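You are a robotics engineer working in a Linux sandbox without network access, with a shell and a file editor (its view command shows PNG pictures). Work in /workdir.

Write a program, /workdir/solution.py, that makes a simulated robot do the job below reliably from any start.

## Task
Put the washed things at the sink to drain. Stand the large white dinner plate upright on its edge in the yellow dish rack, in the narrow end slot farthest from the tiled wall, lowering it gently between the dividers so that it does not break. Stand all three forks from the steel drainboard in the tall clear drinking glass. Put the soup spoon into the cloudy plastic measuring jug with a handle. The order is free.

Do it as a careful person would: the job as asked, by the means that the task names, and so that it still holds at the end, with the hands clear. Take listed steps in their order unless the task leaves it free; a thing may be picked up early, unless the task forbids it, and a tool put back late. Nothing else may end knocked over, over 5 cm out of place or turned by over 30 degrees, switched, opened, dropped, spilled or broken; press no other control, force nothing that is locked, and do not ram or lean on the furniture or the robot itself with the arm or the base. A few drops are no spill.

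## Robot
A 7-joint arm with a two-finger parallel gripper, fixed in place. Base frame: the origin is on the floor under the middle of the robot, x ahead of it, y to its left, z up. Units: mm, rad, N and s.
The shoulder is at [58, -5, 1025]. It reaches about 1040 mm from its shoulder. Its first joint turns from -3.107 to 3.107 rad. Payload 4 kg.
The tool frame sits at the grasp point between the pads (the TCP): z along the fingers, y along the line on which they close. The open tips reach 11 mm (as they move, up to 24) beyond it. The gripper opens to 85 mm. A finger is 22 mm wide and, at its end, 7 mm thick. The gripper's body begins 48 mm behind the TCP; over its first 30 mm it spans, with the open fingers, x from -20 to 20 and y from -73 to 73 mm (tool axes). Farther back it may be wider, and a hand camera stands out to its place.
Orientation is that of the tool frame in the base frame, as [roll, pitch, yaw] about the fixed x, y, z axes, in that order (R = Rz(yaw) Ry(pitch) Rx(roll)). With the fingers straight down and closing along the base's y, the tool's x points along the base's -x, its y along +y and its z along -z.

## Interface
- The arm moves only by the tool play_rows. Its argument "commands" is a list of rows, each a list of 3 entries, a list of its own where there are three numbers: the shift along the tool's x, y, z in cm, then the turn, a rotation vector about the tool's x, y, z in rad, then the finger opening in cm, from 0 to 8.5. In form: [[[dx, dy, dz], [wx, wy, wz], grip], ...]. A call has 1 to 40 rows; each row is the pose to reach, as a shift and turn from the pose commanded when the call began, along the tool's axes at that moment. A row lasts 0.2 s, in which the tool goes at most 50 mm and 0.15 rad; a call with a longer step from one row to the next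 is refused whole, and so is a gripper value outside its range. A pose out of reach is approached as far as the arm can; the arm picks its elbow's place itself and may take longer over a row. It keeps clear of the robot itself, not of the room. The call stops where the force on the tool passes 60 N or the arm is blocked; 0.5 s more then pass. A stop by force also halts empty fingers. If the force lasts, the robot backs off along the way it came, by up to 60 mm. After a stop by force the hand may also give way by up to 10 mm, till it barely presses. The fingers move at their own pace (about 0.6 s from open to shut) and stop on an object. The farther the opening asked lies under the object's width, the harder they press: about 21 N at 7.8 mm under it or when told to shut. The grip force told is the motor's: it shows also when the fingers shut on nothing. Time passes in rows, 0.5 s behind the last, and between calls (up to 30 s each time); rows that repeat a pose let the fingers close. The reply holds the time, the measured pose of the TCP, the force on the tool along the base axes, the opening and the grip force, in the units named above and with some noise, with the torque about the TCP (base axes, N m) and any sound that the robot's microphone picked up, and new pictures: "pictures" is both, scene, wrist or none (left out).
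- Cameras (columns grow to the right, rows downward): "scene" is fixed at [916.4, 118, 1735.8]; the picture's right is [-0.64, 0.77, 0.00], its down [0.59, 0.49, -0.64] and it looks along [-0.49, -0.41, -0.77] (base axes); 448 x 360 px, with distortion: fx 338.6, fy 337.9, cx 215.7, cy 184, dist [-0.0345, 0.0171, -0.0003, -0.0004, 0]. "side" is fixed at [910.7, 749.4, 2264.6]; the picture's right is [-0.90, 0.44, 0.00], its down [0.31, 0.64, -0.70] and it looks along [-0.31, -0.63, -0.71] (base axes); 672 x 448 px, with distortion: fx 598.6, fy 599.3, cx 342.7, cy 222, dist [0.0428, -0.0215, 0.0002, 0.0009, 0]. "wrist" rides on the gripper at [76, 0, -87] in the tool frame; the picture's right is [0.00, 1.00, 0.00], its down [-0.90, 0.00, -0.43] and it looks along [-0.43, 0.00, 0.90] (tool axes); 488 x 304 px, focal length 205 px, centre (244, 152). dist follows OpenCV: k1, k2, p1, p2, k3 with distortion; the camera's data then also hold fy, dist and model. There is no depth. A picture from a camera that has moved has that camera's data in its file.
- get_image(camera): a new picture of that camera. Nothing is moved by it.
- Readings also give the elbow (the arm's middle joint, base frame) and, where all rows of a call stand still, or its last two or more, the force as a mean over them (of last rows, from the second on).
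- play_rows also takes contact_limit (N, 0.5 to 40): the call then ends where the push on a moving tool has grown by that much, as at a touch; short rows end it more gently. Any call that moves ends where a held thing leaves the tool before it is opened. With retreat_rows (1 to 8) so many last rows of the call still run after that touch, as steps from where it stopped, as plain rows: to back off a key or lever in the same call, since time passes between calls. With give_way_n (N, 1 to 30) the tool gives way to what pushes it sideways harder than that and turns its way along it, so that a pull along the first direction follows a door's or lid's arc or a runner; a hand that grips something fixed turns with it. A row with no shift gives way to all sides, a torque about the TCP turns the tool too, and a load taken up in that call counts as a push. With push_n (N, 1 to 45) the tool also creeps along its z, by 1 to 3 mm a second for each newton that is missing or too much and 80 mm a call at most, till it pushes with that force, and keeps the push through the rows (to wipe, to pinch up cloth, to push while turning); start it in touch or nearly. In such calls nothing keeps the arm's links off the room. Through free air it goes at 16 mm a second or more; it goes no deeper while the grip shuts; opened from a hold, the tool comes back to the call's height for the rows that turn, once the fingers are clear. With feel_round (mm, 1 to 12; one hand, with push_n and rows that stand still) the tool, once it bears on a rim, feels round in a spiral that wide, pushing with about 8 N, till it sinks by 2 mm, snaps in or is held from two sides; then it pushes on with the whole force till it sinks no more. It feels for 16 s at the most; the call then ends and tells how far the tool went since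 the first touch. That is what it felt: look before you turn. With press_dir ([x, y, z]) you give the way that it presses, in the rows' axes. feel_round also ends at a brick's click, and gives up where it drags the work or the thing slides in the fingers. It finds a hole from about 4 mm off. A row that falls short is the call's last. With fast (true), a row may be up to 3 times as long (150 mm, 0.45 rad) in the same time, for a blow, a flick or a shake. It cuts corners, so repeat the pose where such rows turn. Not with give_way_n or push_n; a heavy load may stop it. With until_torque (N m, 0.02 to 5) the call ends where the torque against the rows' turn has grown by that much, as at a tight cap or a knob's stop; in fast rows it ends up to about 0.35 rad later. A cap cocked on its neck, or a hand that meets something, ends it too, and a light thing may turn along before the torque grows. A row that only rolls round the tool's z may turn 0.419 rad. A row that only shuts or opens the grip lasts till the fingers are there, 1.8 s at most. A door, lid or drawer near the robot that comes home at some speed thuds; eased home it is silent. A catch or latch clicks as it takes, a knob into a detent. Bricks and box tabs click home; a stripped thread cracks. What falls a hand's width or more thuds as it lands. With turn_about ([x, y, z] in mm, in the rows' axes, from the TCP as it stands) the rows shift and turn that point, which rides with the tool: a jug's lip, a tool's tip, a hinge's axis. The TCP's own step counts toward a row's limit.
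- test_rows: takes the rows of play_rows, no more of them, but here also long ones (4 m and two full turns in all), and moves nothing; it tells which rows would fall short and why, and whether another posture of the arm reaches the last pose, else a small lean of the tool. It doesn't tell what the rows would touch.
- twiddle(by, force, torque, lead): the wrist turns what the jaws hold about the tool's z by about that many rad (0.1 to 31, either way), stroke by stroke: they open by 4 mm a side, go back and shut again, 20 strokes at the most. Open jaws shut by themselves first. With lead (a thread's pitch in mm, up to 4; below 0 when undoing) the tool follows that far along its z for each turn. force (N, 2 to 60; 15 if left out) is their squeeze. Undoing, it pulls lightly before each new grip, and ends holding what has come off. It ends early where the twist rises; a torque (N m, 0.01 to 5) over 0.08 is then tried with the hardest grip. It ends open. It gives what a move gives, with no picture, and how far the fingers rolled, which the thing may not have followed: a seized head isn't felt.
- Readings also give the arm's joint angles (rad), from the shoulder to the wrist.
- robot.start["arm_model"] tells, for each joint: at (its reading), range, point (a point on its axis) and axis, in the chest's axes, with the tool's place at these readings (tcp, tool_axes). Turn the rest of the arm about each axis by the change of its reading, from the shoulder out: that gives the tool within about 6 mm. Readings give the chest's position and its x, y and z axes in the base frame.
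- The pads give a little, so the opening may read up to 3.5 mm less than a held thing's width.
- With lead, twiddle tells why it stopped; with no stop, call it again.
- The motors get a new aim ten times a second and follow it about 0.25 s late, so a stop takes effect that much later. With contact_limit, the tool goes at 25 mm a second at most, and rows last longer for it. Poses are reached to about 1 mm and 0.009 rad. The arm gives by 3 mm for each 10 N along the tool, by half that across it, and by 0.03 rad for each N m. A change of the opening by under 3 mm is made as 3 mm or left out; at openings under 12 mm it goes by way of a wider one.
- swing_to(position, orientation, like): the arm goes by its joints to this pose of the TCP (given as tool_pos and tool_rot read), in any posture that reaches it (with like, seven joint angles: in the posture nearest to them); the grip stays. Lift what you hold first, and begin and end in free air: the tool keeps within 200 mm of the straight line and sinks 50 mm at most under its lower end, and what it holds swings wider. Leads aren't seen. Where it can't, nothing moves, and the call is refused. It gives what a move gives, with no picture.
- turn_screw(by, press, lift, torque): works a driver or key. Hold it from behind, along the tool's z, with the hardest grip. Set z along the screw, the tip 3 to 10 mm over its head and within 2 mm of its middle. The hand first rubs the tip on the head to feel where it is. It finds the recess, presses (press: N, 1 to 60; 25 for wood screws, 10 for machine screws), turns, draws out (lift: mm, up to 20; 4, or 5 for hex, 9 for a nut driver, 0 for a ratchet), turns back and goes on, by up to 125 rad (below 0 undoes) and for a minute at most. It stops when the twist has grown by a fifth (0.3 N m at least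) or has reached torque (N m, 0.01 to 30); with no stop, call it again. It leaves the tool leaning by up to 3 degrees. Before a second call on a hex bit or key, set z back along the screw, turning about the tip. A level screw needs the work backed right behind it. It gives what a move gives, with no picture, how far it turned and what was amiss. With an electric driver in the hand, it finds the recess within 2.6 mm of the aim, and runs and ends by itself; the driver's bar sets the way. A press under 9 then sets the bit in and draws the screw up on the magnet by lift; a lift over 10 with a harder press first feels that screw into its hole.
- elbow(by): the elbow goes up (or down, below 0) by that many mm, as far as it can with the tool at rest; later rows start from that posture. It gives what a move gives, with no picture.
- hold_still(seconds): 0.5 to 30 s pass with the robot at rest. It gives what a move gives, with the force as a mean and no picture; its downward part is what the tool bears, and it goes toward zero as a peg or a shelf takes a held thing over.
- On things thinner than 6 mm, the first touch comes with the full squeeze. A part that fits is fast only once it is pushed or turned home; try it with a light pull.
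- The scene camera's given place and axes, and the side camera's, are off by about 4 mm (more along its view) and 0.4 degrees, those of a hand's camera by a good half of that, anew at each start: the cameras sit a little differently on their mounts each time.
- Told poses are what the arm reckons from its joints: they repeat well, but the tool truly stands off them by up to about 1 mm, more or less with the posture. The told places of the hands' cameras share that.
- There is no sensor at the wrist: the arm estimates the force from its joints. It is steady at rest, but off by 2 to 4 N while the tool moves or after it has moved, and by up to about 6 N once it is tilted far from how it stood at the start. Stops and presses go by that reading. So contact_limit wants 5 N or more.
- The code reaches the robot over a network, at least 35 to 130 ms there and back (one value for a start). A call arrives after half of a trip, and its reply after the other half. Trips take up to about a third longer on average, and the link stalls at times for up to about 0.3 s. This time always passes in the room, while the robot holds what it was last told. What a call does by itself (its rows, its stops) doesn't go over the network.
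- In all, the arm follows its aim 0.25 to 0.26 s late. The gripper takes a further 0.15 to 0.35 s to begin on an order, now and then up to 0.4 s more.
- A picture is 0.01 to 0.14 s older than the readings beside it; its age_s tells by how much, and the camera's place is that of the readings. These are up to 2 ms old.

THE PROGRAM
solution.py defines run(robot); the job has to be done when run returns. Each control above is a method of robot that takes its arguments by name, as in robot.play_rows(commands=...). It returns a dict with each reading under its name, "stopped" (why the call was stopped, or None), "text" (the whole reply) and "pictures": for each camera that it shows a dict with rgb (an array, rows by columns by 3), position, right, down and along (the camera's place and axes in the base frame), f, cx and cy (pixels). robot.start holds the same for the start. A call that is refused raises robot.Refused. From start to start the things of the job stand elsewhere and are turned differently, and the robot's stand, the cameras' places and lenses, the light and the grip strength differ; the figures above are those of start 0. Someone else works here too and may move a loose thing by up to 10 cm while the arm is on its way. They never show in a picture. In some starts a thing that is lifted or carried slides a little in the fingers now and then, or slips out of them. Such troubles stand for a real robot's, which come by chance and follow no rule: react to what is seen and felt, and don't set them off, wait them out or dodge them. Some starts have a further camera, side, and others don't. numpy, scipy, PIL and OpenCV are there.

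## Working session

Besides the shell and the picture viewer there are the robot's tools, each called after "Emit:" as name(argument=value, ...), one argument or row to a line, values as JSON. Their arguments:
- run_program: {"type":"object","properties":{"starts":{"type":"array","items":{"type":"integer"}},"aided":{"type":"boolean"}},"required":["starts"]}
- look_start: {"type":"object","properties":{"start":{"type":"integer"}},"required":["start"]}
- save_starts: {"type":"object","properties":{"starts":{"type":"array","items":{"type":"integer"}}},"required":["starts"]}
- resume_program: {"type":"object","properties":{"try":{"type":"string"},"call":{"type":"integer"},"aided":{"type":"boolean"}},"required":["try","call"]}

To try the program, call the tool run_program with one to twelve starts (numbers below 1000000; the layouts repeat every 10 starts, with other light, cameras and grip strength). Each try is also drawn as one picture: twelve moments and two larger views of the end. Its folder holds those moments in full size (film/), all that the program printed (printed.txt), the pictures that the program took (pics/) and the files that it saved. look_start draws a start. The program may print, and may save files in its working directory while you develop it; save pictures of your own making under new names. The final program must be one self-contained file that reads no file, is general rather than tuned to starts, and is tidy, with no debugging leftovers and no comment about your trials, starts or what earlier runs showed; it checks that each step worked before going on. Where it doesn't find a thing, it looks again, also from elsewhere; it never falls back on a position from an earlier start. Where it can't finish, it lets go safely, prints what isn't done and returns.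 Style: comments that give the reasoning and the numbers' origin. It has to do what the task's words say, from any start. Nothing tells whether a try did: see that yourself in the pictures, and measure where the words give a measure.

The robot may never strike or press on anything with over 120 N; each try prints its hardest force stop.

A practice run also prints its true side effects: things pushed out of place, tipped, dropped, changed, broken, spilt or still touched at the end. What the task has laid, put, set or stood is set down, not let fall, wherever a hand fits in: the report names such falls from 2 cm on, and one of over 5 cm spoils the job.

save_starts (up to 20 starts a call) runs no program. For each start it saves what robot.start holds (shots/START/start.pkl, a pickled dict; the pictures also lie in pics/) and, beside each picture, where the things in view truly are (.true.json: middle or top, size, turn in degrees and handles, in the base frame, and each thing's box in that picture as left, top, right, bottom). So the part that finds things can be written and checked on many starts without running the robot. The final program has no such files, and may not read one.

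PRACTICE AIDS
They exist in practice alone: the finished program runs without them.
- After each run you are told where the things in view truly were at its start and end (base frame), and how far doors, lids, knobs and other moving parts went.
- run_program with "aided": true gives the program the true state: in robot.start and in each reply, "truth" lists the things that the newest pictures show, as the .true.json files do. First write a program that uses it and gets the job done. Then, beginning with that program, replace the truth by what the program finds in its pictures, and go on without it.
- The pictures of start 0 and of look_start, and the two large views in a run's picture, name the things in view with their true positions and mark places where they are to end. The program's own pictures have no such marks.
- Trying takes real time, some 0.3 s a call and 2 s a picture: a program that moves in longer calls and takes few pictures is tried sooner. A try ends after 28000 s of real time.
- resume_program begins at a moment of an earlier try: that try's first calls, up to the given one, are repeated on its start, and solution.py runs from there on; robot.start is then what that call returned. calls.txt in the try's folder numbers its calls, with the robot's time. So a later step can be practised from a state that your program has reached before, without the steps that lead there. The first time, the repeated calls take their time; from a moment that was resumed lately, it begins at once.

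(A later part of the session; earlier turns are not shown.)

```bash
        vessel, balls = thing.kind.vessel, hand_balls(30)
        centre, inside = self.vessels[vessel][:3, 3], min(self.stowed[vessel], 2)
        skip = ("handles in " + vessel.name,)
        ways, costs = [], []
        for turn in np.radians(np.arange(-60, 61, 15) if inside else np.arange(0, 360, 15)):
            heading = turn + self.leaning.get(vessel, 0)
            # A later piece comes to stand on the heads of those before it.
            for lift in 2 + 3 * inside + np.arange(0, 13, 4):
                way = insertion(thing.kind, centre, heading, lift) @ inverse(thing.where)
                way = np.concatenate([way, [shifted(way[-1], 70 * Z - 50 * level(heading))]])
                if (self.planner.hand_room(way, balls, skip).min() > 1
                        and self.planner.hand_room(way, balls, skip + (vessel.name,)).min() > 12):
                    ways.append(way)
                    costs.append(lift / 8 + 3 * abs(turn) * bool(inside))
                    break
        return np.reshape(ways, (-1, 5, 4, 4)), np.array(costs)

    def onward(self, thing):
        """The postures from which a held piece can go into its vessel, and their costs."""
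        ways, costs = self.insertions(thing)
        number, q, cost = self.planner.postures(ways, hand_balls(30))
        return q[:, 0], cost + costs[number]

    def stowing_picks(self, pieces):
        """The picks from which these pieces can go straight into their vessels."""
        found = []
        for kind in CUTLERY:
            alike = [piece for piece in pieces if piece.kind is kind]
            for grip in stowing_grips(kind) if alike else ():
                q, cost = self.onward(Thing(kind, inverse(grip.tool)))
                for pick in (pick for piece in alike if len(q) for pick in self.picks(piece, [grip])):
                    costs = cost + travel(pick.onward, q)
                    found.append(pick._replace(onward=q[np.argmin(costs)], cost=pick.cost + costs.min()))
        return found

    def raking_picks(self, piece):
        """The ways to draw a piece sideways to where the hand can take it."""
        found = []
        for side, far in itertools.product((1, -1), (50, 80, 110)):
            pull = side * far * piece.where[:3, 1]
            grips = [grip for grip in rakes() if side * place(grip.tool, [finger_tip(0) * Z])[0, 1] < 0]
            path = pose(np.linspace(0.2, 1, 8)[:, None] * pull) @ piece.where
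            if (self.planner.hand_room(path, cutlery_balls(piece.kind), (id(piece), "counter")).min() > 5
                    and over_board(place(path[-1], [100 * X, -100 * X]), 10).all()):
                after = Thing(piece.kind, path[-1])
                picks = self.picks(piece, grips, pull)
                if picks:
                    ease = 0 if self.stowing_picks([after]) else 3 if self.picks(after, shifting_grips(piece.kind)) else 8
                    found += [pick._replace(onward=None, cost=pick.cost + ease + far / 60) for pick in picks]
        return found

    def choose(self, picks):
        """The cheapest pick. After troubles chance has a say, so that not the same is tried over and over."""
        return min(picks, key=lambda pick: pick.cost + min(self.failures, 3) * self.random.random())

    # ---- handling cutlery

    def come_down(self, pick):
        """Bring the pads down to the board at a piece, looking at it anew at each stage.
        Returns its pose."""
        arm, piece = self.arm, pick.piece
        name = piece.kind.name
        arm.grip(pick.grip.opening)
        if not self.carry(pick.way[None], 0, pick.onward):
            raise Trouble(f"the arm finds no way to the {name}")
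        self.back = pick.way[[6, 0]]
        for stage in range(3):
            piece, score = fit(self.unveiled([arm.look()]), piece, (2, 1, 0, 0, 0, 0.01), 11)
            if score < 0.42 or apart(piece.where, pick.piece.where)[0] > 12:
                raise Trouble(f"the {name} is no longer where it was")
            tool = piece.where @ pick.grip.tool
            if stage == 0:
                self.move(shifted(tool, 25 * Z), contact_limit=8)
            elif stage == 1:
                self.feel_board(tool)
        if abs((inverse(arm.tool) @ tool)[1, 3]) > 4:
            raise Trouble(f"the {name} has been touched on the way down")
        return shifted(piece.where, self.board * Z)

    def take(self, pick):
        """Pick a piece off the board."""
        arm, kind = self.arm, pick.piece.kind
        lying = self.come_down(pick)
        arm.grip(0)
        # The handles are 7 to 19 mm wide.
        if not 5 < arm.gap < pick.grip.opening - 9:
            raise Trouble(f"the fingers have shut to {arm.gap:.0f} mm, which is not the {kind.name}'s width")
        # Closing has drawn the piece into the plane between the pads.
        seat = pick.grip.tool.copy()
        seat[[0, 2], 3] = (inverse(lying) @ arm.tool)[[0, 2], 3]
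        self.hold(Thing(kind, inverse(seat)))
        self.pieces = [other for other in self.pieces if other is not pick.piece]
        self.mark()
        self.move(*pose(pick.way[[6, 0], :3, 3] - pick.way[7, :3, 3]) @ arm.aim, step=12)

    def rake(self, pick):
        """Draw a piece out of a place where the hand cannot close on it."""
        self.come_down(pick)
        shifts = pose(pick.way[8:, :3, 3] - pick.way[7, :3, 3] + 2 * Z) @ self.arm.aim
        self.back = shifts[2:]
        self.move(shifted(self.arm.aim, 2 * Z), shifts[1], contact_limit=8)
        # Leaning fingers hang over the piece; they come up without touching it.
        self.move(*pose(unit(shifts[0, :3, 3] - shifts[1, :3, 3]) * 6) @ shifts[1:3], shifts[-1], step=10)
        self.pieces = []

    def lay_down(self):
        """Lay the held piece on a free part of the board where it is easy to take again."""
        arm, kind = self.arm, self.held.kind
        tool, opening = inverse(self.held.where), arm.gap + 10
        corners = [(x, y, finger_tip(opening)) for x in (-11, 11) for y in (-opening / 2 - 7, opening / 2 + 7)]
        grip = Grip(shifted(tool, max(0, -place(tool, corners)[:, 2].min()) * Z), opening, 0)
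        x, y, heading = self.random.uniform((300, -200, 0), (600, 200, 2 * math.pi), (150, 3)).T
        wheres = pose(np.column_stack([x, y, 0 * x]), turns(Z, heading))
        rooms = self.planner.hand_room(wheres, cutlery_balls(kind), ("counter",))
        fine = (rooms > 20) & over_board(place(wheres, [100 * X, -100 * X]), 20).all(-1)
        spots = [Thing(kind, where) for where in wheres[fine]]
        again = self.stowing_picks(spots)
        options = [(way, min((pick.cost for pick in again if pick.piece is spot), default=20) + max(70 - room, 0) / 25)
                   for spot, room in zip(spots, rooms[fine]) for way in self.free_descents(spot, grip)]
        if not options or not self.carry(*(np.array(column) for column in zip(*options))):
            raise Trouble(f"the arm finds no place to lay the {kind.name} down")
        way = self.way
        self.back = way[[6, 0]]
        self.move(way[6], contact_limit=8)
        # The first touch, of the piece or of the pads, ends the way down.
        arm.line(shifted(way[7], (self.board + 1) * Z), step=2, contact_limit=5)
        self.pieces.append(Thing(kind, way[7] @ inverse(grip.tool)))
        arm.grip(opening)
        self.hold(None)
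        self.move(way[6], way[0])
        self.mark()

    def enter(self):
        """Bring the held piece half way into its vessel. Returns the whole way."""
        arm, kind = self.arm, self.held.kind
        self.check_seat()
        q, cost = self.onward(self.held)
        self.locate(kind.vessel, onward=q[np.argmin(cost + travel(arm.joints, q))] if len(q) else None)
        for _ in range(3):
            seat = self.held.where
            if not self.carry(*self.insertions(self.held)):
                raise Trouble(f"the arm cannot bring the {kind.name} into the {kind.vessel.name}")
            if self.check_seat() < 8:
                break
        path = self.way @ seat      # that of the piece, which stays as it is when the seat changes
        self.back = self.way[1::-1]
        self.move(*path[:2] @ inverse(self.held.where), step=10)
        self.check_seat()
        way = path @ inverse(self.held.where)
        self.back = way[2::-1]
        self.move(way[1], way[2], contact_limit=6)
        return way

    def stow(self):
        """Stand the held piece in its vessel."""
        arm, vessel = self.arm, self.held.kind.vessel
        way = self.enter()
        # Only from here does the camera show the vessel again. It mostly scores over 0.22
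        # and an empty place mostly less; in doubt it is looked for anew.
        if fit(self.unveiled([arm.look()], False), Thing(vessel, self.vessels[vessel]), (1, 1, 0, 0, 0, 0), 9)[1] < 0.22:
            self.move(way[1], way[0], step=10)
            way = self.enter()
        try:
            self.move(shifted(way[3], 20 * Z), contact_limit=6)
            arm.line(way[3], step=1.5, contact_limit=5)     # the tip may touch down earlier
            arm.grip(30)
            self.hold(None)
        finally:
            if not self.held:
                self.stowed[vessel] += 1
                self.leaning[vessel] = math.atan2(way[3, 1, 2], way[3, 0, 2])
        self.back = [way[4], shifted(way[4], 50 * Z)]
        self.move(*self.back, step=10)
        self.mark()

    def clear_board(self):
        """One step with the cutlery. Returns True once a survey finds none lying."""
        if self.plate is None:
            self.look_at_rack()
        if self.held:
            self.lay_down()
            self.pieces = []
        if not self.pieces:
            self.survey()
            if not self.pieces:
                return True
        if picks := self.stowing_picks(self.pieces):
            self.take(self.choose(picks))
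            self.stow()
            self.failures = 0
        elif picks := [pick for piece in self.pieces for pick in self.picks(piece, shifting_grips(piece.kind))]:
            self.take(self.choose(picks))
            self.lay_down()
        elif picks := [pick for piece in self.pieces for pick in self.raking_picks(piece)]:
            self.rake(self.choose(picks))
        else:
            raise Trouble("the hand cannot get at the cutlery that is left")
        return False

    # ---- the plate

    def plate_ways(self):
        """Ways of the tool from beside the plate's rim to its place in the slot, and their costs."""
        flat = inverse(self.rack) @ pose(self.plate[:3, 3], axes(self.plate[:3, 2], self.rack[:3, 0]))
        ways, costs = [], []
        # Held steeper than the rim slopes, the lower finger's linkage can clear the hoops.
        # The best side is that over the aisle's front end, where the slot is.
        for azimuth, steeper in itertools.product(range(0, 360, 6), (6, 10, 14)):
            cost = steeper / 8 + abs(azimuth - 234) / 6
            azimuth, pitch = math.radians(azimuth), RIM_SLOPE + math.radians(steeper)
            grip = shifted(flat @ plate_grip(azimuth, pitch), 3 * Z)
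            back = grip @ pose(-42 * Z)
            inward = self.rack @ np.concatenate([[shifted(back, 110 * Z), back], between(back, grip, 3),
                                                 [shifted(grip, 55 * Z)]])
            if self.planner.hand_room(inward, hand_balls(PLATE_OPENING), ("plate",)).min() < 3:
                continue
            load = carried(inverse(plate_grip(azimuth, RIM_SLOPE)), plate_balls())
            heading = (azimuth - math.pi / 2) % (2 * math.pi) - 2.5 * math.pi * (azimuth > 1.5 * math.pi or azimuth < math.pi / 2) - math.pi / 2 * (math.pi / 2 <= azimuth <= 1.5 * math.pi)
            heading = azimuth - math.pi
            for x, y in ((90, -170), (40, -180), (40, -110)):
                stages = np.array([(heading, pitch, *grip[:2, 3]), (heading, math.pi / 2, x, y),
                                   (-math.pi / 2, math.pi / 2, x, y),
                                   (-math.pi / 2, math.pi / 2 + RIM_SLOPE, 0, SLOT_BACK - 25)])
                steps = np.concatenate([np.linspace(a, b, 7)[1:] for a, b in zip(stages, stages[1:])])
                turning = self.rack @ np.array([hanging(*step, load) for step in steps])
                if self.planner.hand_room(turning, np.vstack([hand_balls(5), load]), ("plate",)).min() > 15:
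                    down = shifted(turning[-1], -(RACK_TOP + 25 - RACK_FLOOR) * Z)
                    ways.append(np.concatenate([inward[[0, 1, 4, 5]], turning, [down]]))
                    costs.append(cost + min(self.failures, 3) * self.random.random())
        return np.reshape(ways, (-1, 23, 4, 4)), np.array(costs)

    def take_plate(self):
        """Close the fingers on the plate's rim. Returns the way on from there."""
        arm, plate = self.arm, Thing(PLATE, self.plate)
        arm.grip(PLATE_OPENING)
        if not self.carry(*self.plate_ways()):
            raise Trouble("the arm finds no way to take the plate")
        way = self.way
        self.back = way[1::-1]
        for stage, step in ((1, 20), (2, 3)):
            plate, score = fit([arm.look()], plate, (1.5, 1.5, 1.5, 0.01, 0.01, 0), 5)
            shift = plate.where[:3, 3] - self.plate[:3, 3]
            if score < 0.45 or np.linalg.norm(shift) > 8:
                raise Trouble("the plate is no longer where it was")
            self.move(shifted(way[stage], shift), step=step, contact_limit=8)
        arm.grip(0)
        if not 2 < arm.gap < 9:
            raise Trouble("the fingers have not closed on the plate's rim")
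        self.hold(Thing(PLATE, inverse(plate_grip(0, RIM_SLOPE))))
        self.planner.obstacles.pop("plate")
        return np.concatenate([[arm.aim], way[3:-1]])

    def lower_plate(self):
        """Set the plate down in the slot that it hangs over, with its back against the hoops.

        Left to tip back by more than a few degrees, it would slide out at the foot."""
        arm = self.arm
        now = inverse(self.rack) @ arm.aim @ self.held.where
        upright = Rot.align_vectors([-Y], [now[:3, 2]])[0].as_matrix() @ now[:3, :3]

        def tool(clear, height):
            """The plate clear mm from the hoops behind it and height over the rack's floor."""
            middle = (0, SLOT_BACK - PLATE_DEPTH - clear, RACK_FLOOR + PLATE_RADIUS + height)
            return self.rack @ pose(middle, upright) @ inverse(self.held.where)

        # The slot is 16 mm wider than the plate. If that meets a hoop, it tries to either side.
        for clear in (8, 3, 13):
            self.move(tool(clear, RACK_TOP + 10), step=8, rest=3)
            self.back = [arm.aim]
            if arm.line(tool(clear, 14), contact_limit=7):
                break
            self.check_grip()
        else:
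            raise Trouble("the plate does not go into the slot")
        self.move(tool(1, 14), step=2, rest=3)
        # The floor takes over the plate's 5 N of weight.
        hanging_force = arm.force[2]
        for height in range(12, -20, -2):
            self.move(tool(1, height), step=1, rest=3)
            if arm.force[2] > hanging_force + 3:
                return
        raise Trouble("the plate does not reach the rack's floor")

    def rack_plate(self):
        """Stand the plate in the end slot. Returns True once it is seen standing there."""
        arm = self.arm
        self.look_at_rack()
        way = self.take_plate()
        try:
            self.move(shifted(way[0], 15 * Z), step=3, rest=0)
            self.move(way[1], step=8)
            self.check_seat()
            self.back = []
            self.move(*way[2:], step=15)
            self.check_seat()
            self.lower_plate()
        except Trouble:
            if self.held:       # it goes back the way it came, to where it lay
                self.withdraw()
                nearest = np.argmin([sum(np.multiply(apart(tool, arm.aim), (1, 200))) for tool in way])
                arm.line(*way[max(nearest, 1):0:-1], step=15)
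                arm.line(way[0], step=2, contact_limit=7)
                arm.grip(PLATE_OPENING)
                self.hold(None)
                self.back = self.way[1::-1]
            raise
        placed = arm.tool @ self.held.where
        for opening in (12, 24, 50):
            arm.grip(opening)
        self.hold(None)
        self.plate = placed
        self.mark()
        self.back = [arm.aim @ pose(-70 * Z)]
        self.move(*self.back, step=10)
        views = [arm.look()]
        for _ in range(3):
            plate, score = fit(views, Thing(PLATE, placed @ pose(-8 * Z)), (6, 6, 4, 0.04, 0.04, 0), 7)
            own = inverse(self.rack) @ plate.where
            # Between the hoops it can lean by 16 degrees at the most.
            if score > 0.4 and own[1, 2] < -0.93 and HOOP_Y[0] < own[1, 3] < HOOP_Y[1] and own[2, 3] < 150:
                return True
            views.append(self.peer(placed[:3, 3]))
        raise Trouble("the plate is not seen standing in the slot")

    # ---- the whole

    def withdraw(self):
        """After a trouble, get the hand back into free air the way it came."""
        arm = self.arm
        if self.held is None and arm.opening == 0 and arm.gap > 1:
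            arm.grip(arm.gap + 14)
        for goal in self.back:
            if goal[2, 3] > arm.aim[2, 3] + 2:
                arm.line(goal, contact_limit=15)
        self.back = []

    def persist(self, step, patience):
        """Repeat a step until it is done. Returns False after so many troubles in a row."""
        self.failures = 0
        for _ in range(40):
            try:
                if step():
                    return True
            except Trouble as trouble:
                print(f"Trouble: {trouble}.")
                self.withdraw()
                self.failures += 1
                if self.failures == patience:
                    break
                if not self.held:
                    self.pieces = []
        return False

    def work(self):
        undone = []
        cleared = self.persist(self.clear_board, 7)
        for vessel, name in ((GLASS, "forks"), (JUG, "spoon")):
            if not cleared or self.stowed[vessel] < WANTED[vessel]:
                undone.append(f"{self.stowed[vessel]} of {WANTED[vessel]} {name} put into the {vessel.name}")
        if not self.persist(self.rack_plate, 5):
            undone.append("the plate does not stand in the end slot")
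        print("Not done: " + "; ".join(undone) if undone else "All done.")


def run(robot):
    try:
        Job(robot).work()
    except Trouble as trouble:
        print(f"Nothing is done: {trouble}.")
EOF
python - <<'EOF'
p='/workdir/src/80_job.py'; s=open(p).read()
s=''.join(l for l in s.splitlines(True) if 'heading = (azimuth - math.pi / 2) %' not in l)
open(p,'w').write(s)
EOF
cat > dev/truthsense.py <<'EOF'

# ---- truth stubs for the kinematic stand-in
line_field=edge_field=lambda rgb:None
def first_rack(robot): return rack_truth(robot.start['truth'])
def _T(view,name): return truths(view.picture['truth'],RACK[0],name)
def find_mount(views): return np.zeros(3)
def refit_rack(views,rack): return rack,1
def find_vessel(views,vessel):
    for c,yaw,t in _T(views[-1],vessel.name): return Thing(vessel,pose(c*(1,1,0)+(27.5*level(yaw) if vessel is JUG else 0),turns(Z,yaw+math.pi))),1
def refit_vessel(views,thing): return find_vessel(views,thing.kind)
def find_pieces(views):
    return [Thing(kind,pose(c*(1,1,0),turns(Z,yaw))) for kind in (FORK,SPOON) for c,yaw,t in _T(views[-1],kind.name) if -5<c[2]<20]
def find_plate(views):
    for c,yaw,t in _T(views[-1],'plate'):
        R=turns(Y,-math.radians(t['tilt'])); return Thing(PLATE,pose(c+14*R[:,2],R)),1
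def fit(views,thing,steps,count=3): return thing,1
def refit_held(view,thing): return thing,1
EOF
python - <<'EOF'
p='/workdir/dev/fake.py'; s=open(p).read()
s=s.replace("    def swing_to(","    def hold_still(s,seconds): return s.reply()\n    def swing_to(")
s=s.replace("        if g==0 and not s.held:\n","""        if g==0 and not s.held and (s.tool[2,3]>1010 or s.gap==0):
            s.gap=0
            d=s.tool[:3,3]-first[:3,3]
            if s.tool[2,3]<890 and first[2,3]<890 and np.hypot(*d[:2])>30:
                t=min((t for t in s.T if 'fork' in t['name'] or 'spoon' in t['name']),key=lambda t:np.linalg.norm(t['centre']-first[:3,3])); t['centre']=(t['centre']+d*(1,1,0)*(1-8/np.linalg.norm(d))).tolist(); print('RAKED',d.round())
        elif g==0 and not s.held:
""")
open(p,'w').write(s)
p='/workdir/dev/aid.py'; s=open(p).read()
s=s.replace("not in ('work','move','carry')","not in ('work','move','carry','persist','clear_board','__init__')")
open(p,'w').write(s)
EOF
./build.sh truth; time python dev/fake.py 0 | cut -c1-170 | grep -v "NEW"
```

```text
  [4] t2 look_at_rack/peer gap 85.0 at [160.  18. 278.]
  [6] t4 look_at_rack/peer gap 85.0 at [  92. -165.  270.]
  [9] t6 survey/peer gap 85.0 at [ 479. -160.  304.]
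  [11] t8 survey/peer gap 85.0 at [327. -39. 192.]
  [14] t12 survey/peer gap 85.0 at [428.  88. 271.]
  [16] t14 survey/peer gap 85.0 at [478.  -7. 289.]
  [19] t18 survey/peer gap 85.0 at [ 172. -130.  285.]
  [22] t21 survey/peer gap 85.0 at [416.  92. 183.]
  [25] t24 survey/peer gap 85.0 at [ 232. -266.  305.]
  [27] t27 survey/peer gap 85.0 at [ 448. -186.  219.]
  [30] t30 survey/locate/peer gap 85.0 at [249. 197. 231.]
  [32] t32 survey/locate/peer gap 85.0 at [220.  42. 250.]
  [35] t35 take/come_down gap 28.93684210526316 at [ 405. -193.  200.]
  [37] t36 take/come_down gap 28.93684210526316 at [ 405. -192.   51.]
  [39] t38 take/come_down/feel_board STOP touch F [0, 0, 0] z 24.7 gap 28.93684210526316
  [41] t39 take/come_down gap 28.93684210526316 at [ 405. -192.   26.]
  [44] t42 stow/enter/check_seat gap 15.681918881160913 at [ 405. -192.  200.] held spoon true-believed [ 0.3  0.  -0.5] tilt 0 foot 0.0
  [47] t45 stow/enter/locate/peer gap 15.681918881160913 at [415. 143. 311.] held spoon true-believed [ 0.3  0.  -0.5] tilt 0 foot 0.0
  [49] t47 stow/enter/check_seat gap 15.681918881160913 at [413. 173. 391.] held spoon true-believed [ 0.3  0.  -0.5] tilt 0 foot 0.0
  [51] t49 stow/enter/check_seat gap 15.681918881160913 at [413. 176. 309.] held spoon true-believed [ 0.3  0.  -0.5] tilt 0 foot 0.0
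  [53] t51 stow gap 15.681918881160913 at [410. 188. 231.] held spoon true-believed [ 0.3  0.  -0.5] tilt 0 foot 0.0
  [61] t62 take/come_down gap 21.496256684491975 at [ 472. -130.  200.]
  [63] t64 take/come_down gap 21.496256684491975 at [ 473. -130.   49.]
  [65] t65 take/come_down/feel_board STOP touch F [0, 0, 0] z 23.1 gap 21.496256684491975
  [67] t66 take/come_down gap 21.496256684491975 at [ 473. -130.   24.]
  [82] t89 take/come_down gap 28.567914438502676 at [ 449. -189.  200.]
  [84] t91 take/come_down gap 28.567914438502676 at [ 449. -189.   51.]
  [86] t93 take/come_down/feel_board STOP touch F [0, 0, 0] z 25.1 gap 28.567914438502676
  [88] t93 take/come_down gap 28.567914438502676 at [ 449. -189.   26.]
  [91] t97 stow/enter/check_seat gap 15.481339571612576 at [ 449. -189.  200.] held fork true-believed [ 0.8 -0.  -1.4] tilt 0 foot 0.0
  [93] t98 stow/enter/locate/peer gap 15.481339571612576 at [ 379. -174.  270.] held fork true-believed [ 0.8  0.  -1.4] tilt 0 foot 0.0
  [97] t102 stow/enter/check_seat gap 15.481339571612576 at [341. -31. 391.] held fork true-believed [ 0.8  0.  -1.4] tilt 0 foot 0.0
  [99] t103 stow/enter/check_seat gap 15.481339571612576 at [342. -31. 329.] held fork true-believed [ 0.8  0.  -1.4] tilt 0 foot 0.0
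  [101] t105 stow gap 15.481339571612576 at [346. -28. 242.] held fork true-believed [ 0.8  0.  -1.4] tilt 0 foot 0.0
  [109] t115 take/come_down gap 21.496256684491975 at [552.  30. 200.]
  [111] t117 take/come_down gap 21.496256684491975 at [552.  30.  51.]
  [113] t119 take/come_down/feel_board STOP touch F [0, 0, 0] z 25.3 gap 21.496256684491975
  [115] t119 take/come_down gap 21.496256684491975 at [552.  30.  26.]
  [132] t145 take/come_down gap 28.567914438502676 at [ 256. -163.  200.]
  [134] t147 take/come_down gap 28.567914438502676 at [ 386. -127.   50.]
  [136] t149 take/come_down/feel_board STOP touch F [0, 0, 0] z 24.0 gap 28.567914438502676
  [138] t150 take/come_down gap 28.567914438502676 at [ 386. -127.   25.]
  [141] t154 stow/enter/check_seat gap 15.869805248575057 at [ 256. -163.  200.] held fork true-believed [ 1.1 -0.  -1.2] tilt 0 foot 0.0
  [144] t158 stow/enter/locate/peer gap 15.869805248575057 at [411. -25. 313.] held fork true-believed [ 1.1 -0.  -1.2] tilt 0 foot 0.0
Trouble: the arm cannot bring the fork into the glass.
  [156] t176 survey/peer gap 85.0 at [392. -58. 357.]
  [159] t181 survey/peer gap 85.0 at [537. -91. 208.]
  [162] t185 survey/peer gap 85.0 at [ 172. -186.  275.]
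  [164] t186 survey/peer gap 85.0 at [280. -64. 200.]
  [168] t191 survey/peer gap 85.0 at [282. 101. 244.]
  [172] t197 survey/peer gap 85.0 at [471. -61. 219.]
  [174] t200 survey/peer gap 85.0 at [508.  61. 284.]
  [177] t203 survey/peer gap 85.0 at [ 525. -238.  209.]
  [181] t206 take/come_down gap 28.567914438502676 at [ 518. -117.  200.]
  [183] t208 take/come_down gap 28.567914438502676 at [ 518. -118.   51.]
  [185] t210 take/come_down/feel_board STOP touch F [0, 0, 0] z 24.7 gap 28.567914438502676
  [187] t210 take/come_down gap 28.567914438502676 at [ 518. -118.   26.]
  [190] t214 stow/enter/check_seat gap 15.68389072812855 at [ 518. -118.  200.] held fork true-believed [ 1.5  0.  -2.1] tilt 0 foot 0.0
  [195] t220 stow/enter/locate/peer gap 15.68389072812855 at [300. -77. 319.] held fork true-believed [ 1.5  0.  -2.1] tilt 0 foot 0.0
Trouble: the arm cannot bring the fork into the glass.
  [206] t237 survey/peer gap 85.0 at [451. -73. 359.]
  [208] t239 survey/peer gap 85.0 at [479.  26. 219.]
  [211] t242 survey/peer gap 85.0 at [ 426. -247.  295.]
  [215] t249 survey/peer gap 85.0 at [ 458. -122.  217.]
  [218] t251 survey/peer gap 85.0 at [212.   3. 290.]
  [220] t252 survey/peer gap 85.0 at [ 230. -180.  196.]
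  [223] t256 survey/peer gap 85.0 at [421.  86. 296.]
  [225] t258 survey/peer gap 85.0 at [541. -98. 216.]
  [230] t264 take/come_down gap 28.567914438502676 at [ 513. -130.  200.]
  [232] t266 take/come_down gap 28.567914438502676 at [ 513. -130.   50.]
  [234] t267 take/come_down/feel_board STOP touch F [0, 0, 0] z 24.0 gap 28.567914438502676
  [236] t268 take/come_down gap 28.567914438502676 at [ 513. -130.   25.]
  [239] t271 stow/enter/check_seat gap 15.869805248574997 at [ 513. -130.  200.] held fork true-believed [ 2.4 -0.  -2.7] tilt 0 foot 0.0
  [242] t275 stow/enter/locate/peer gap 15.869805248574997 at [ 415. -170.  247.] held fork true-believed [ 2.4 -0.  -2.7] tilt 0 foot 0.0
Trouble: the arm cannot bring the fork into the glass.
  [251] t287 survey/peer gap 85.0 at [ 542. -190.  329.]
  [254] t290 survey/peer gap 85.0 at [485. -14. 245.]
  [256] t292 survey/peer gap 85.0 at [ 562. -304.  302.]
  [260] t296 survey/peer gap 85.0 at [527. -48. 197.]
  [264] t302 survey/peer gap 85.0 at [284. -96. 332.]
  [266] t304 survey/peer gap 85.0 at [387.  16. 283.]
  [268] t307 survey/peer gap 85.0 at [ 480. -153.  320.]
  [270] t309 survey/peer gap 85.0 at [508. -66. 228.]
  [273] t311 take/come_down gap 28.567914438502676 at [489. -75. 200.]
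  [275] t313 take/come_down gap 28.567914438502676 at [489. -75.  51.]
  [277] t314 take/come_down/feel_board STOP touch F [0, 0, 0] z 24.7 gap 28.567914438502676
  [279] t315 take/come_down gap 28.567914438502676 at [489. -75.  26.]
  [282] t318 stow/enter/check_seat gap 15.683890728128553 at [489. -75. 200.] held fork true-believed [ 2.6  0.  -3.8] tilt 0 foot 0.0
  [285] t321 stow/enter/locate/peer gap 15.683890728128553 at [497. -47. 274.] held fork true-believed [ 2.6  0.  -3.8] tilt 0 foot 0.0
Trouble: the arm cannot bring the fork into the glass.
  [294] t333 survey/peer gap 85.0 at [ 355. -206.  336.]
  [297] t336 survey/peer gap 85.0 at [ 552. -169.  226.]
  [301] t342 survey/peer gap 85.0 at [440.  69. 289.]
  [304] t345 survey/peer gap 85.0 at [427. -80. 226.]
  [308] t352 survey/peer gap 85.0 at [ 560. -206.  309.]
  [311] t356 survey/peer gap 85.0 at [474.  66. 249.]
  [316] t364 survey/peer gap 85.0 at [ 375. -199.  315.]
  [319] t367 survey/peer gap 85.0 at [528. -64. 233.]
  [325] t378 take/come_down gap 28.567914438502676 at [484. -92. 200.]
  [327] t379 take/come_down gap 28.567914438502676 at [484. -92.  50.]
  [329] t381 take/come_down/feel_board STOP touch F [0, 0, 0] z 24.0 gap 28.567914438502676
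  [331] t381 take/come_down gap 28.567914438502676 at [484. -92.  25.]
  [334] t385 stow/enter/check_seat gap 15.869805248575036 at [484. -92. 200.] held fork true-believed [ 3.7  0.  -4.2] tilt 0 foot 0.0
  [338] t389 stow/enter/locate/peer gap 15.869805248575036 at [259. -41. 316.] held fork true-believed [ 3.7 -0.  -4.2] tilt 0 foot 0.0
Trouble: the arm cannot bring the fork into the glass.
  [349] t406 survey/peer gap 85.0 at [442. -59. 330.]
  [351] t408 survey/peer gap 85.0 at [372.  53. 291.]
  [353] t410 survey/peer gap 85.0 at [ 368. -249.  346.]
  [356] t413 survey/peer gap 85.0 at [509. -56. 226.]
  [358] t415 survey/peer gap 85.0 at [496.  82. 288.]
  [362] t423 survey/peer gap 85.0 at [ 292. -174.  251.]
  [364] t425 survey/peer gap 85.0 at [ 526. -184.  339.]
  [367] t428 survey/peer gap 85.0 at [157. -26. 250.]
  [372] t435 take/come_down gap 28.567914438502676 at [461. -86. 200.]
  [374] t437 take/come_down gap 28.567914438502676 at [461. -85.  50.]
  [376] t438 take/come_down/feel_board STOP touch F [0, 0, 0] z 24.0 gap 28.567914438502676
  [378] t439 take/come_down gap 28.567914438502676 at [461. -85.  25.]
  [381] t442 stow/enter/check_seat gap 15.869805248575004 at [461. -85. 200.] held fork true-believed [ 4.4 -0.  -4.9] tilt 0 foot 0.0
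  [386] t451 stow/enter/locate/peer gap 15.869805248575004 at [ 296. -135.  195.] held fork true-believed [ 4.4 -0.  -4.9] tilt 0 foot 0.0
Trouble: the arm cannot bring the fork into the glass.
  [395] t464 survey/peer gap 85.0 at [369. -41. 272.]
  [397] t466 survey/peer gap 85.0 at [ 315. -146.  276.]
  [399] t467 survey/peer gap 85.0 at [ 497. -215.  341.]
  [402] t471 survey/peer gap 85.0 at [509. -12. 218.]
  [406] t478 survey/peer gap 85.0 at [ 194. -139.  291.]
  [409] t481 survey/peer gap 85.0 at [ 466. -115.  300.]
  [412] t486 survey/peer gap 85.0 at [432.  81. 246.]
  [416] t490 survey/peer gap 85.0 at [ 407. -210.  181.]
  [420] t492 take/come_down gap 28.567914438502676 at [ 392. -144.  200.]
  [422] t494 take/come_down gap 28.567914438502676 at [ 392. -143.   50.]
  [424] t496 take/come_down/feel_board STOP touch F [0, 0, 0] z 24.0 gap 28.567914438502676
  [426] t496 take/come_down gap 28.567914438502676 at [ 392. -143.   25.]
  [429] t500 stow/enter/check_seat gap 15.869805248575021 at [ 392. -143.  200.] held fork true-believed [ 5.1 -0.  -5.6] tilt 0 foot 0.0
  [432] t502 stow/enter/locate/peer gap 15.869805248575021 at [ 346. -123.  263.] held fork true-believed [ 5.1 -0.  -5.6] tilt 0 foot 0.0
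Trouble: the arm cannot bring the fork into the glass.
  [437] t509 rack_plate/look_at_rack/peer gap 85.0 at [303.   5. 279.] held fork true-believed [-127.    18.8  -98.2] tilt 0 foot 0.0
  [440] t512 rack_plate/look_at_rack/peer gap 85.0 at [ 274. -141.  320.] held fork true-believed [ -7.3 116.2  21.3] tilt 0 foot 0.0
Trouble: the arm finds no way to take the plate.
  [444] t514 rack_plate/look_at_rack/peer gap 85.0 at [ 249. -218.  237.] held fork true-believed [133.3  94.3 -17. ] tilt 0 foot 0.0
  [447] t518 rack_plate/look_at_rack/peer gap 85.0 at [270. -20. 338.] held fork true-believed [-67.1 111.   16.7] tilt 0 foot 0.0
Trouble: the arm finds no way to take the plate.
  [452] t522 rack_plate/look_at_rack/peer gap 85.0 at [ 221. -208.  322.] held fork true-believed [ 61.1  61.3 130.4] tilt 0 foot 0.0
  [457] t529 rack_plate/look_at_rack/peer gap 85.0 at [ 274. -224.  314.] held fork true-believed [156.8  14.7 -13.2] tilt 0 foot 0.0
Trouble: the arm finds no way to take the plate.
  [462] t532 rack_plate/look_at_rack/peer gap 85.0 at [310. -54. 293.] held fork true-believed [-74.5  63.7 -44.3] tilt 0 foot 0.0
  [464] t535 rack_plate/look_at_rack/peer gap 85.0 at [424.  18. 321.] held fork true-believed [-92.6 -95.6 -21.2] tilt 0 foot 0.0
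Trouble: the arm finds no way to take the plate.
  [468] t537 rack_plate/look_at_rack/peer gap 85.0 at [338.  52. 261.] held fork true-believed [-112.8  -41.1 -138.6] tilt 0 foot 0.0
  [471] t540 rack_plate/look_at_rack/peer gap 85.0 at [ 354. -158.  246.] held fork true-believed [ -88.2   80.3 -101.3] tilt 0 foot 0.0
Trouble: the arm finds no way to take the plate.
Not done: 1 of 3 forks put into the glass; 1 of 1 spoon put into the jug; the plate does not stand in the end slot
END t 540.3546573784865 calls 472 cpu 48
real	0m48.901s
user	0m48.078s
sys	0m0.913s
```

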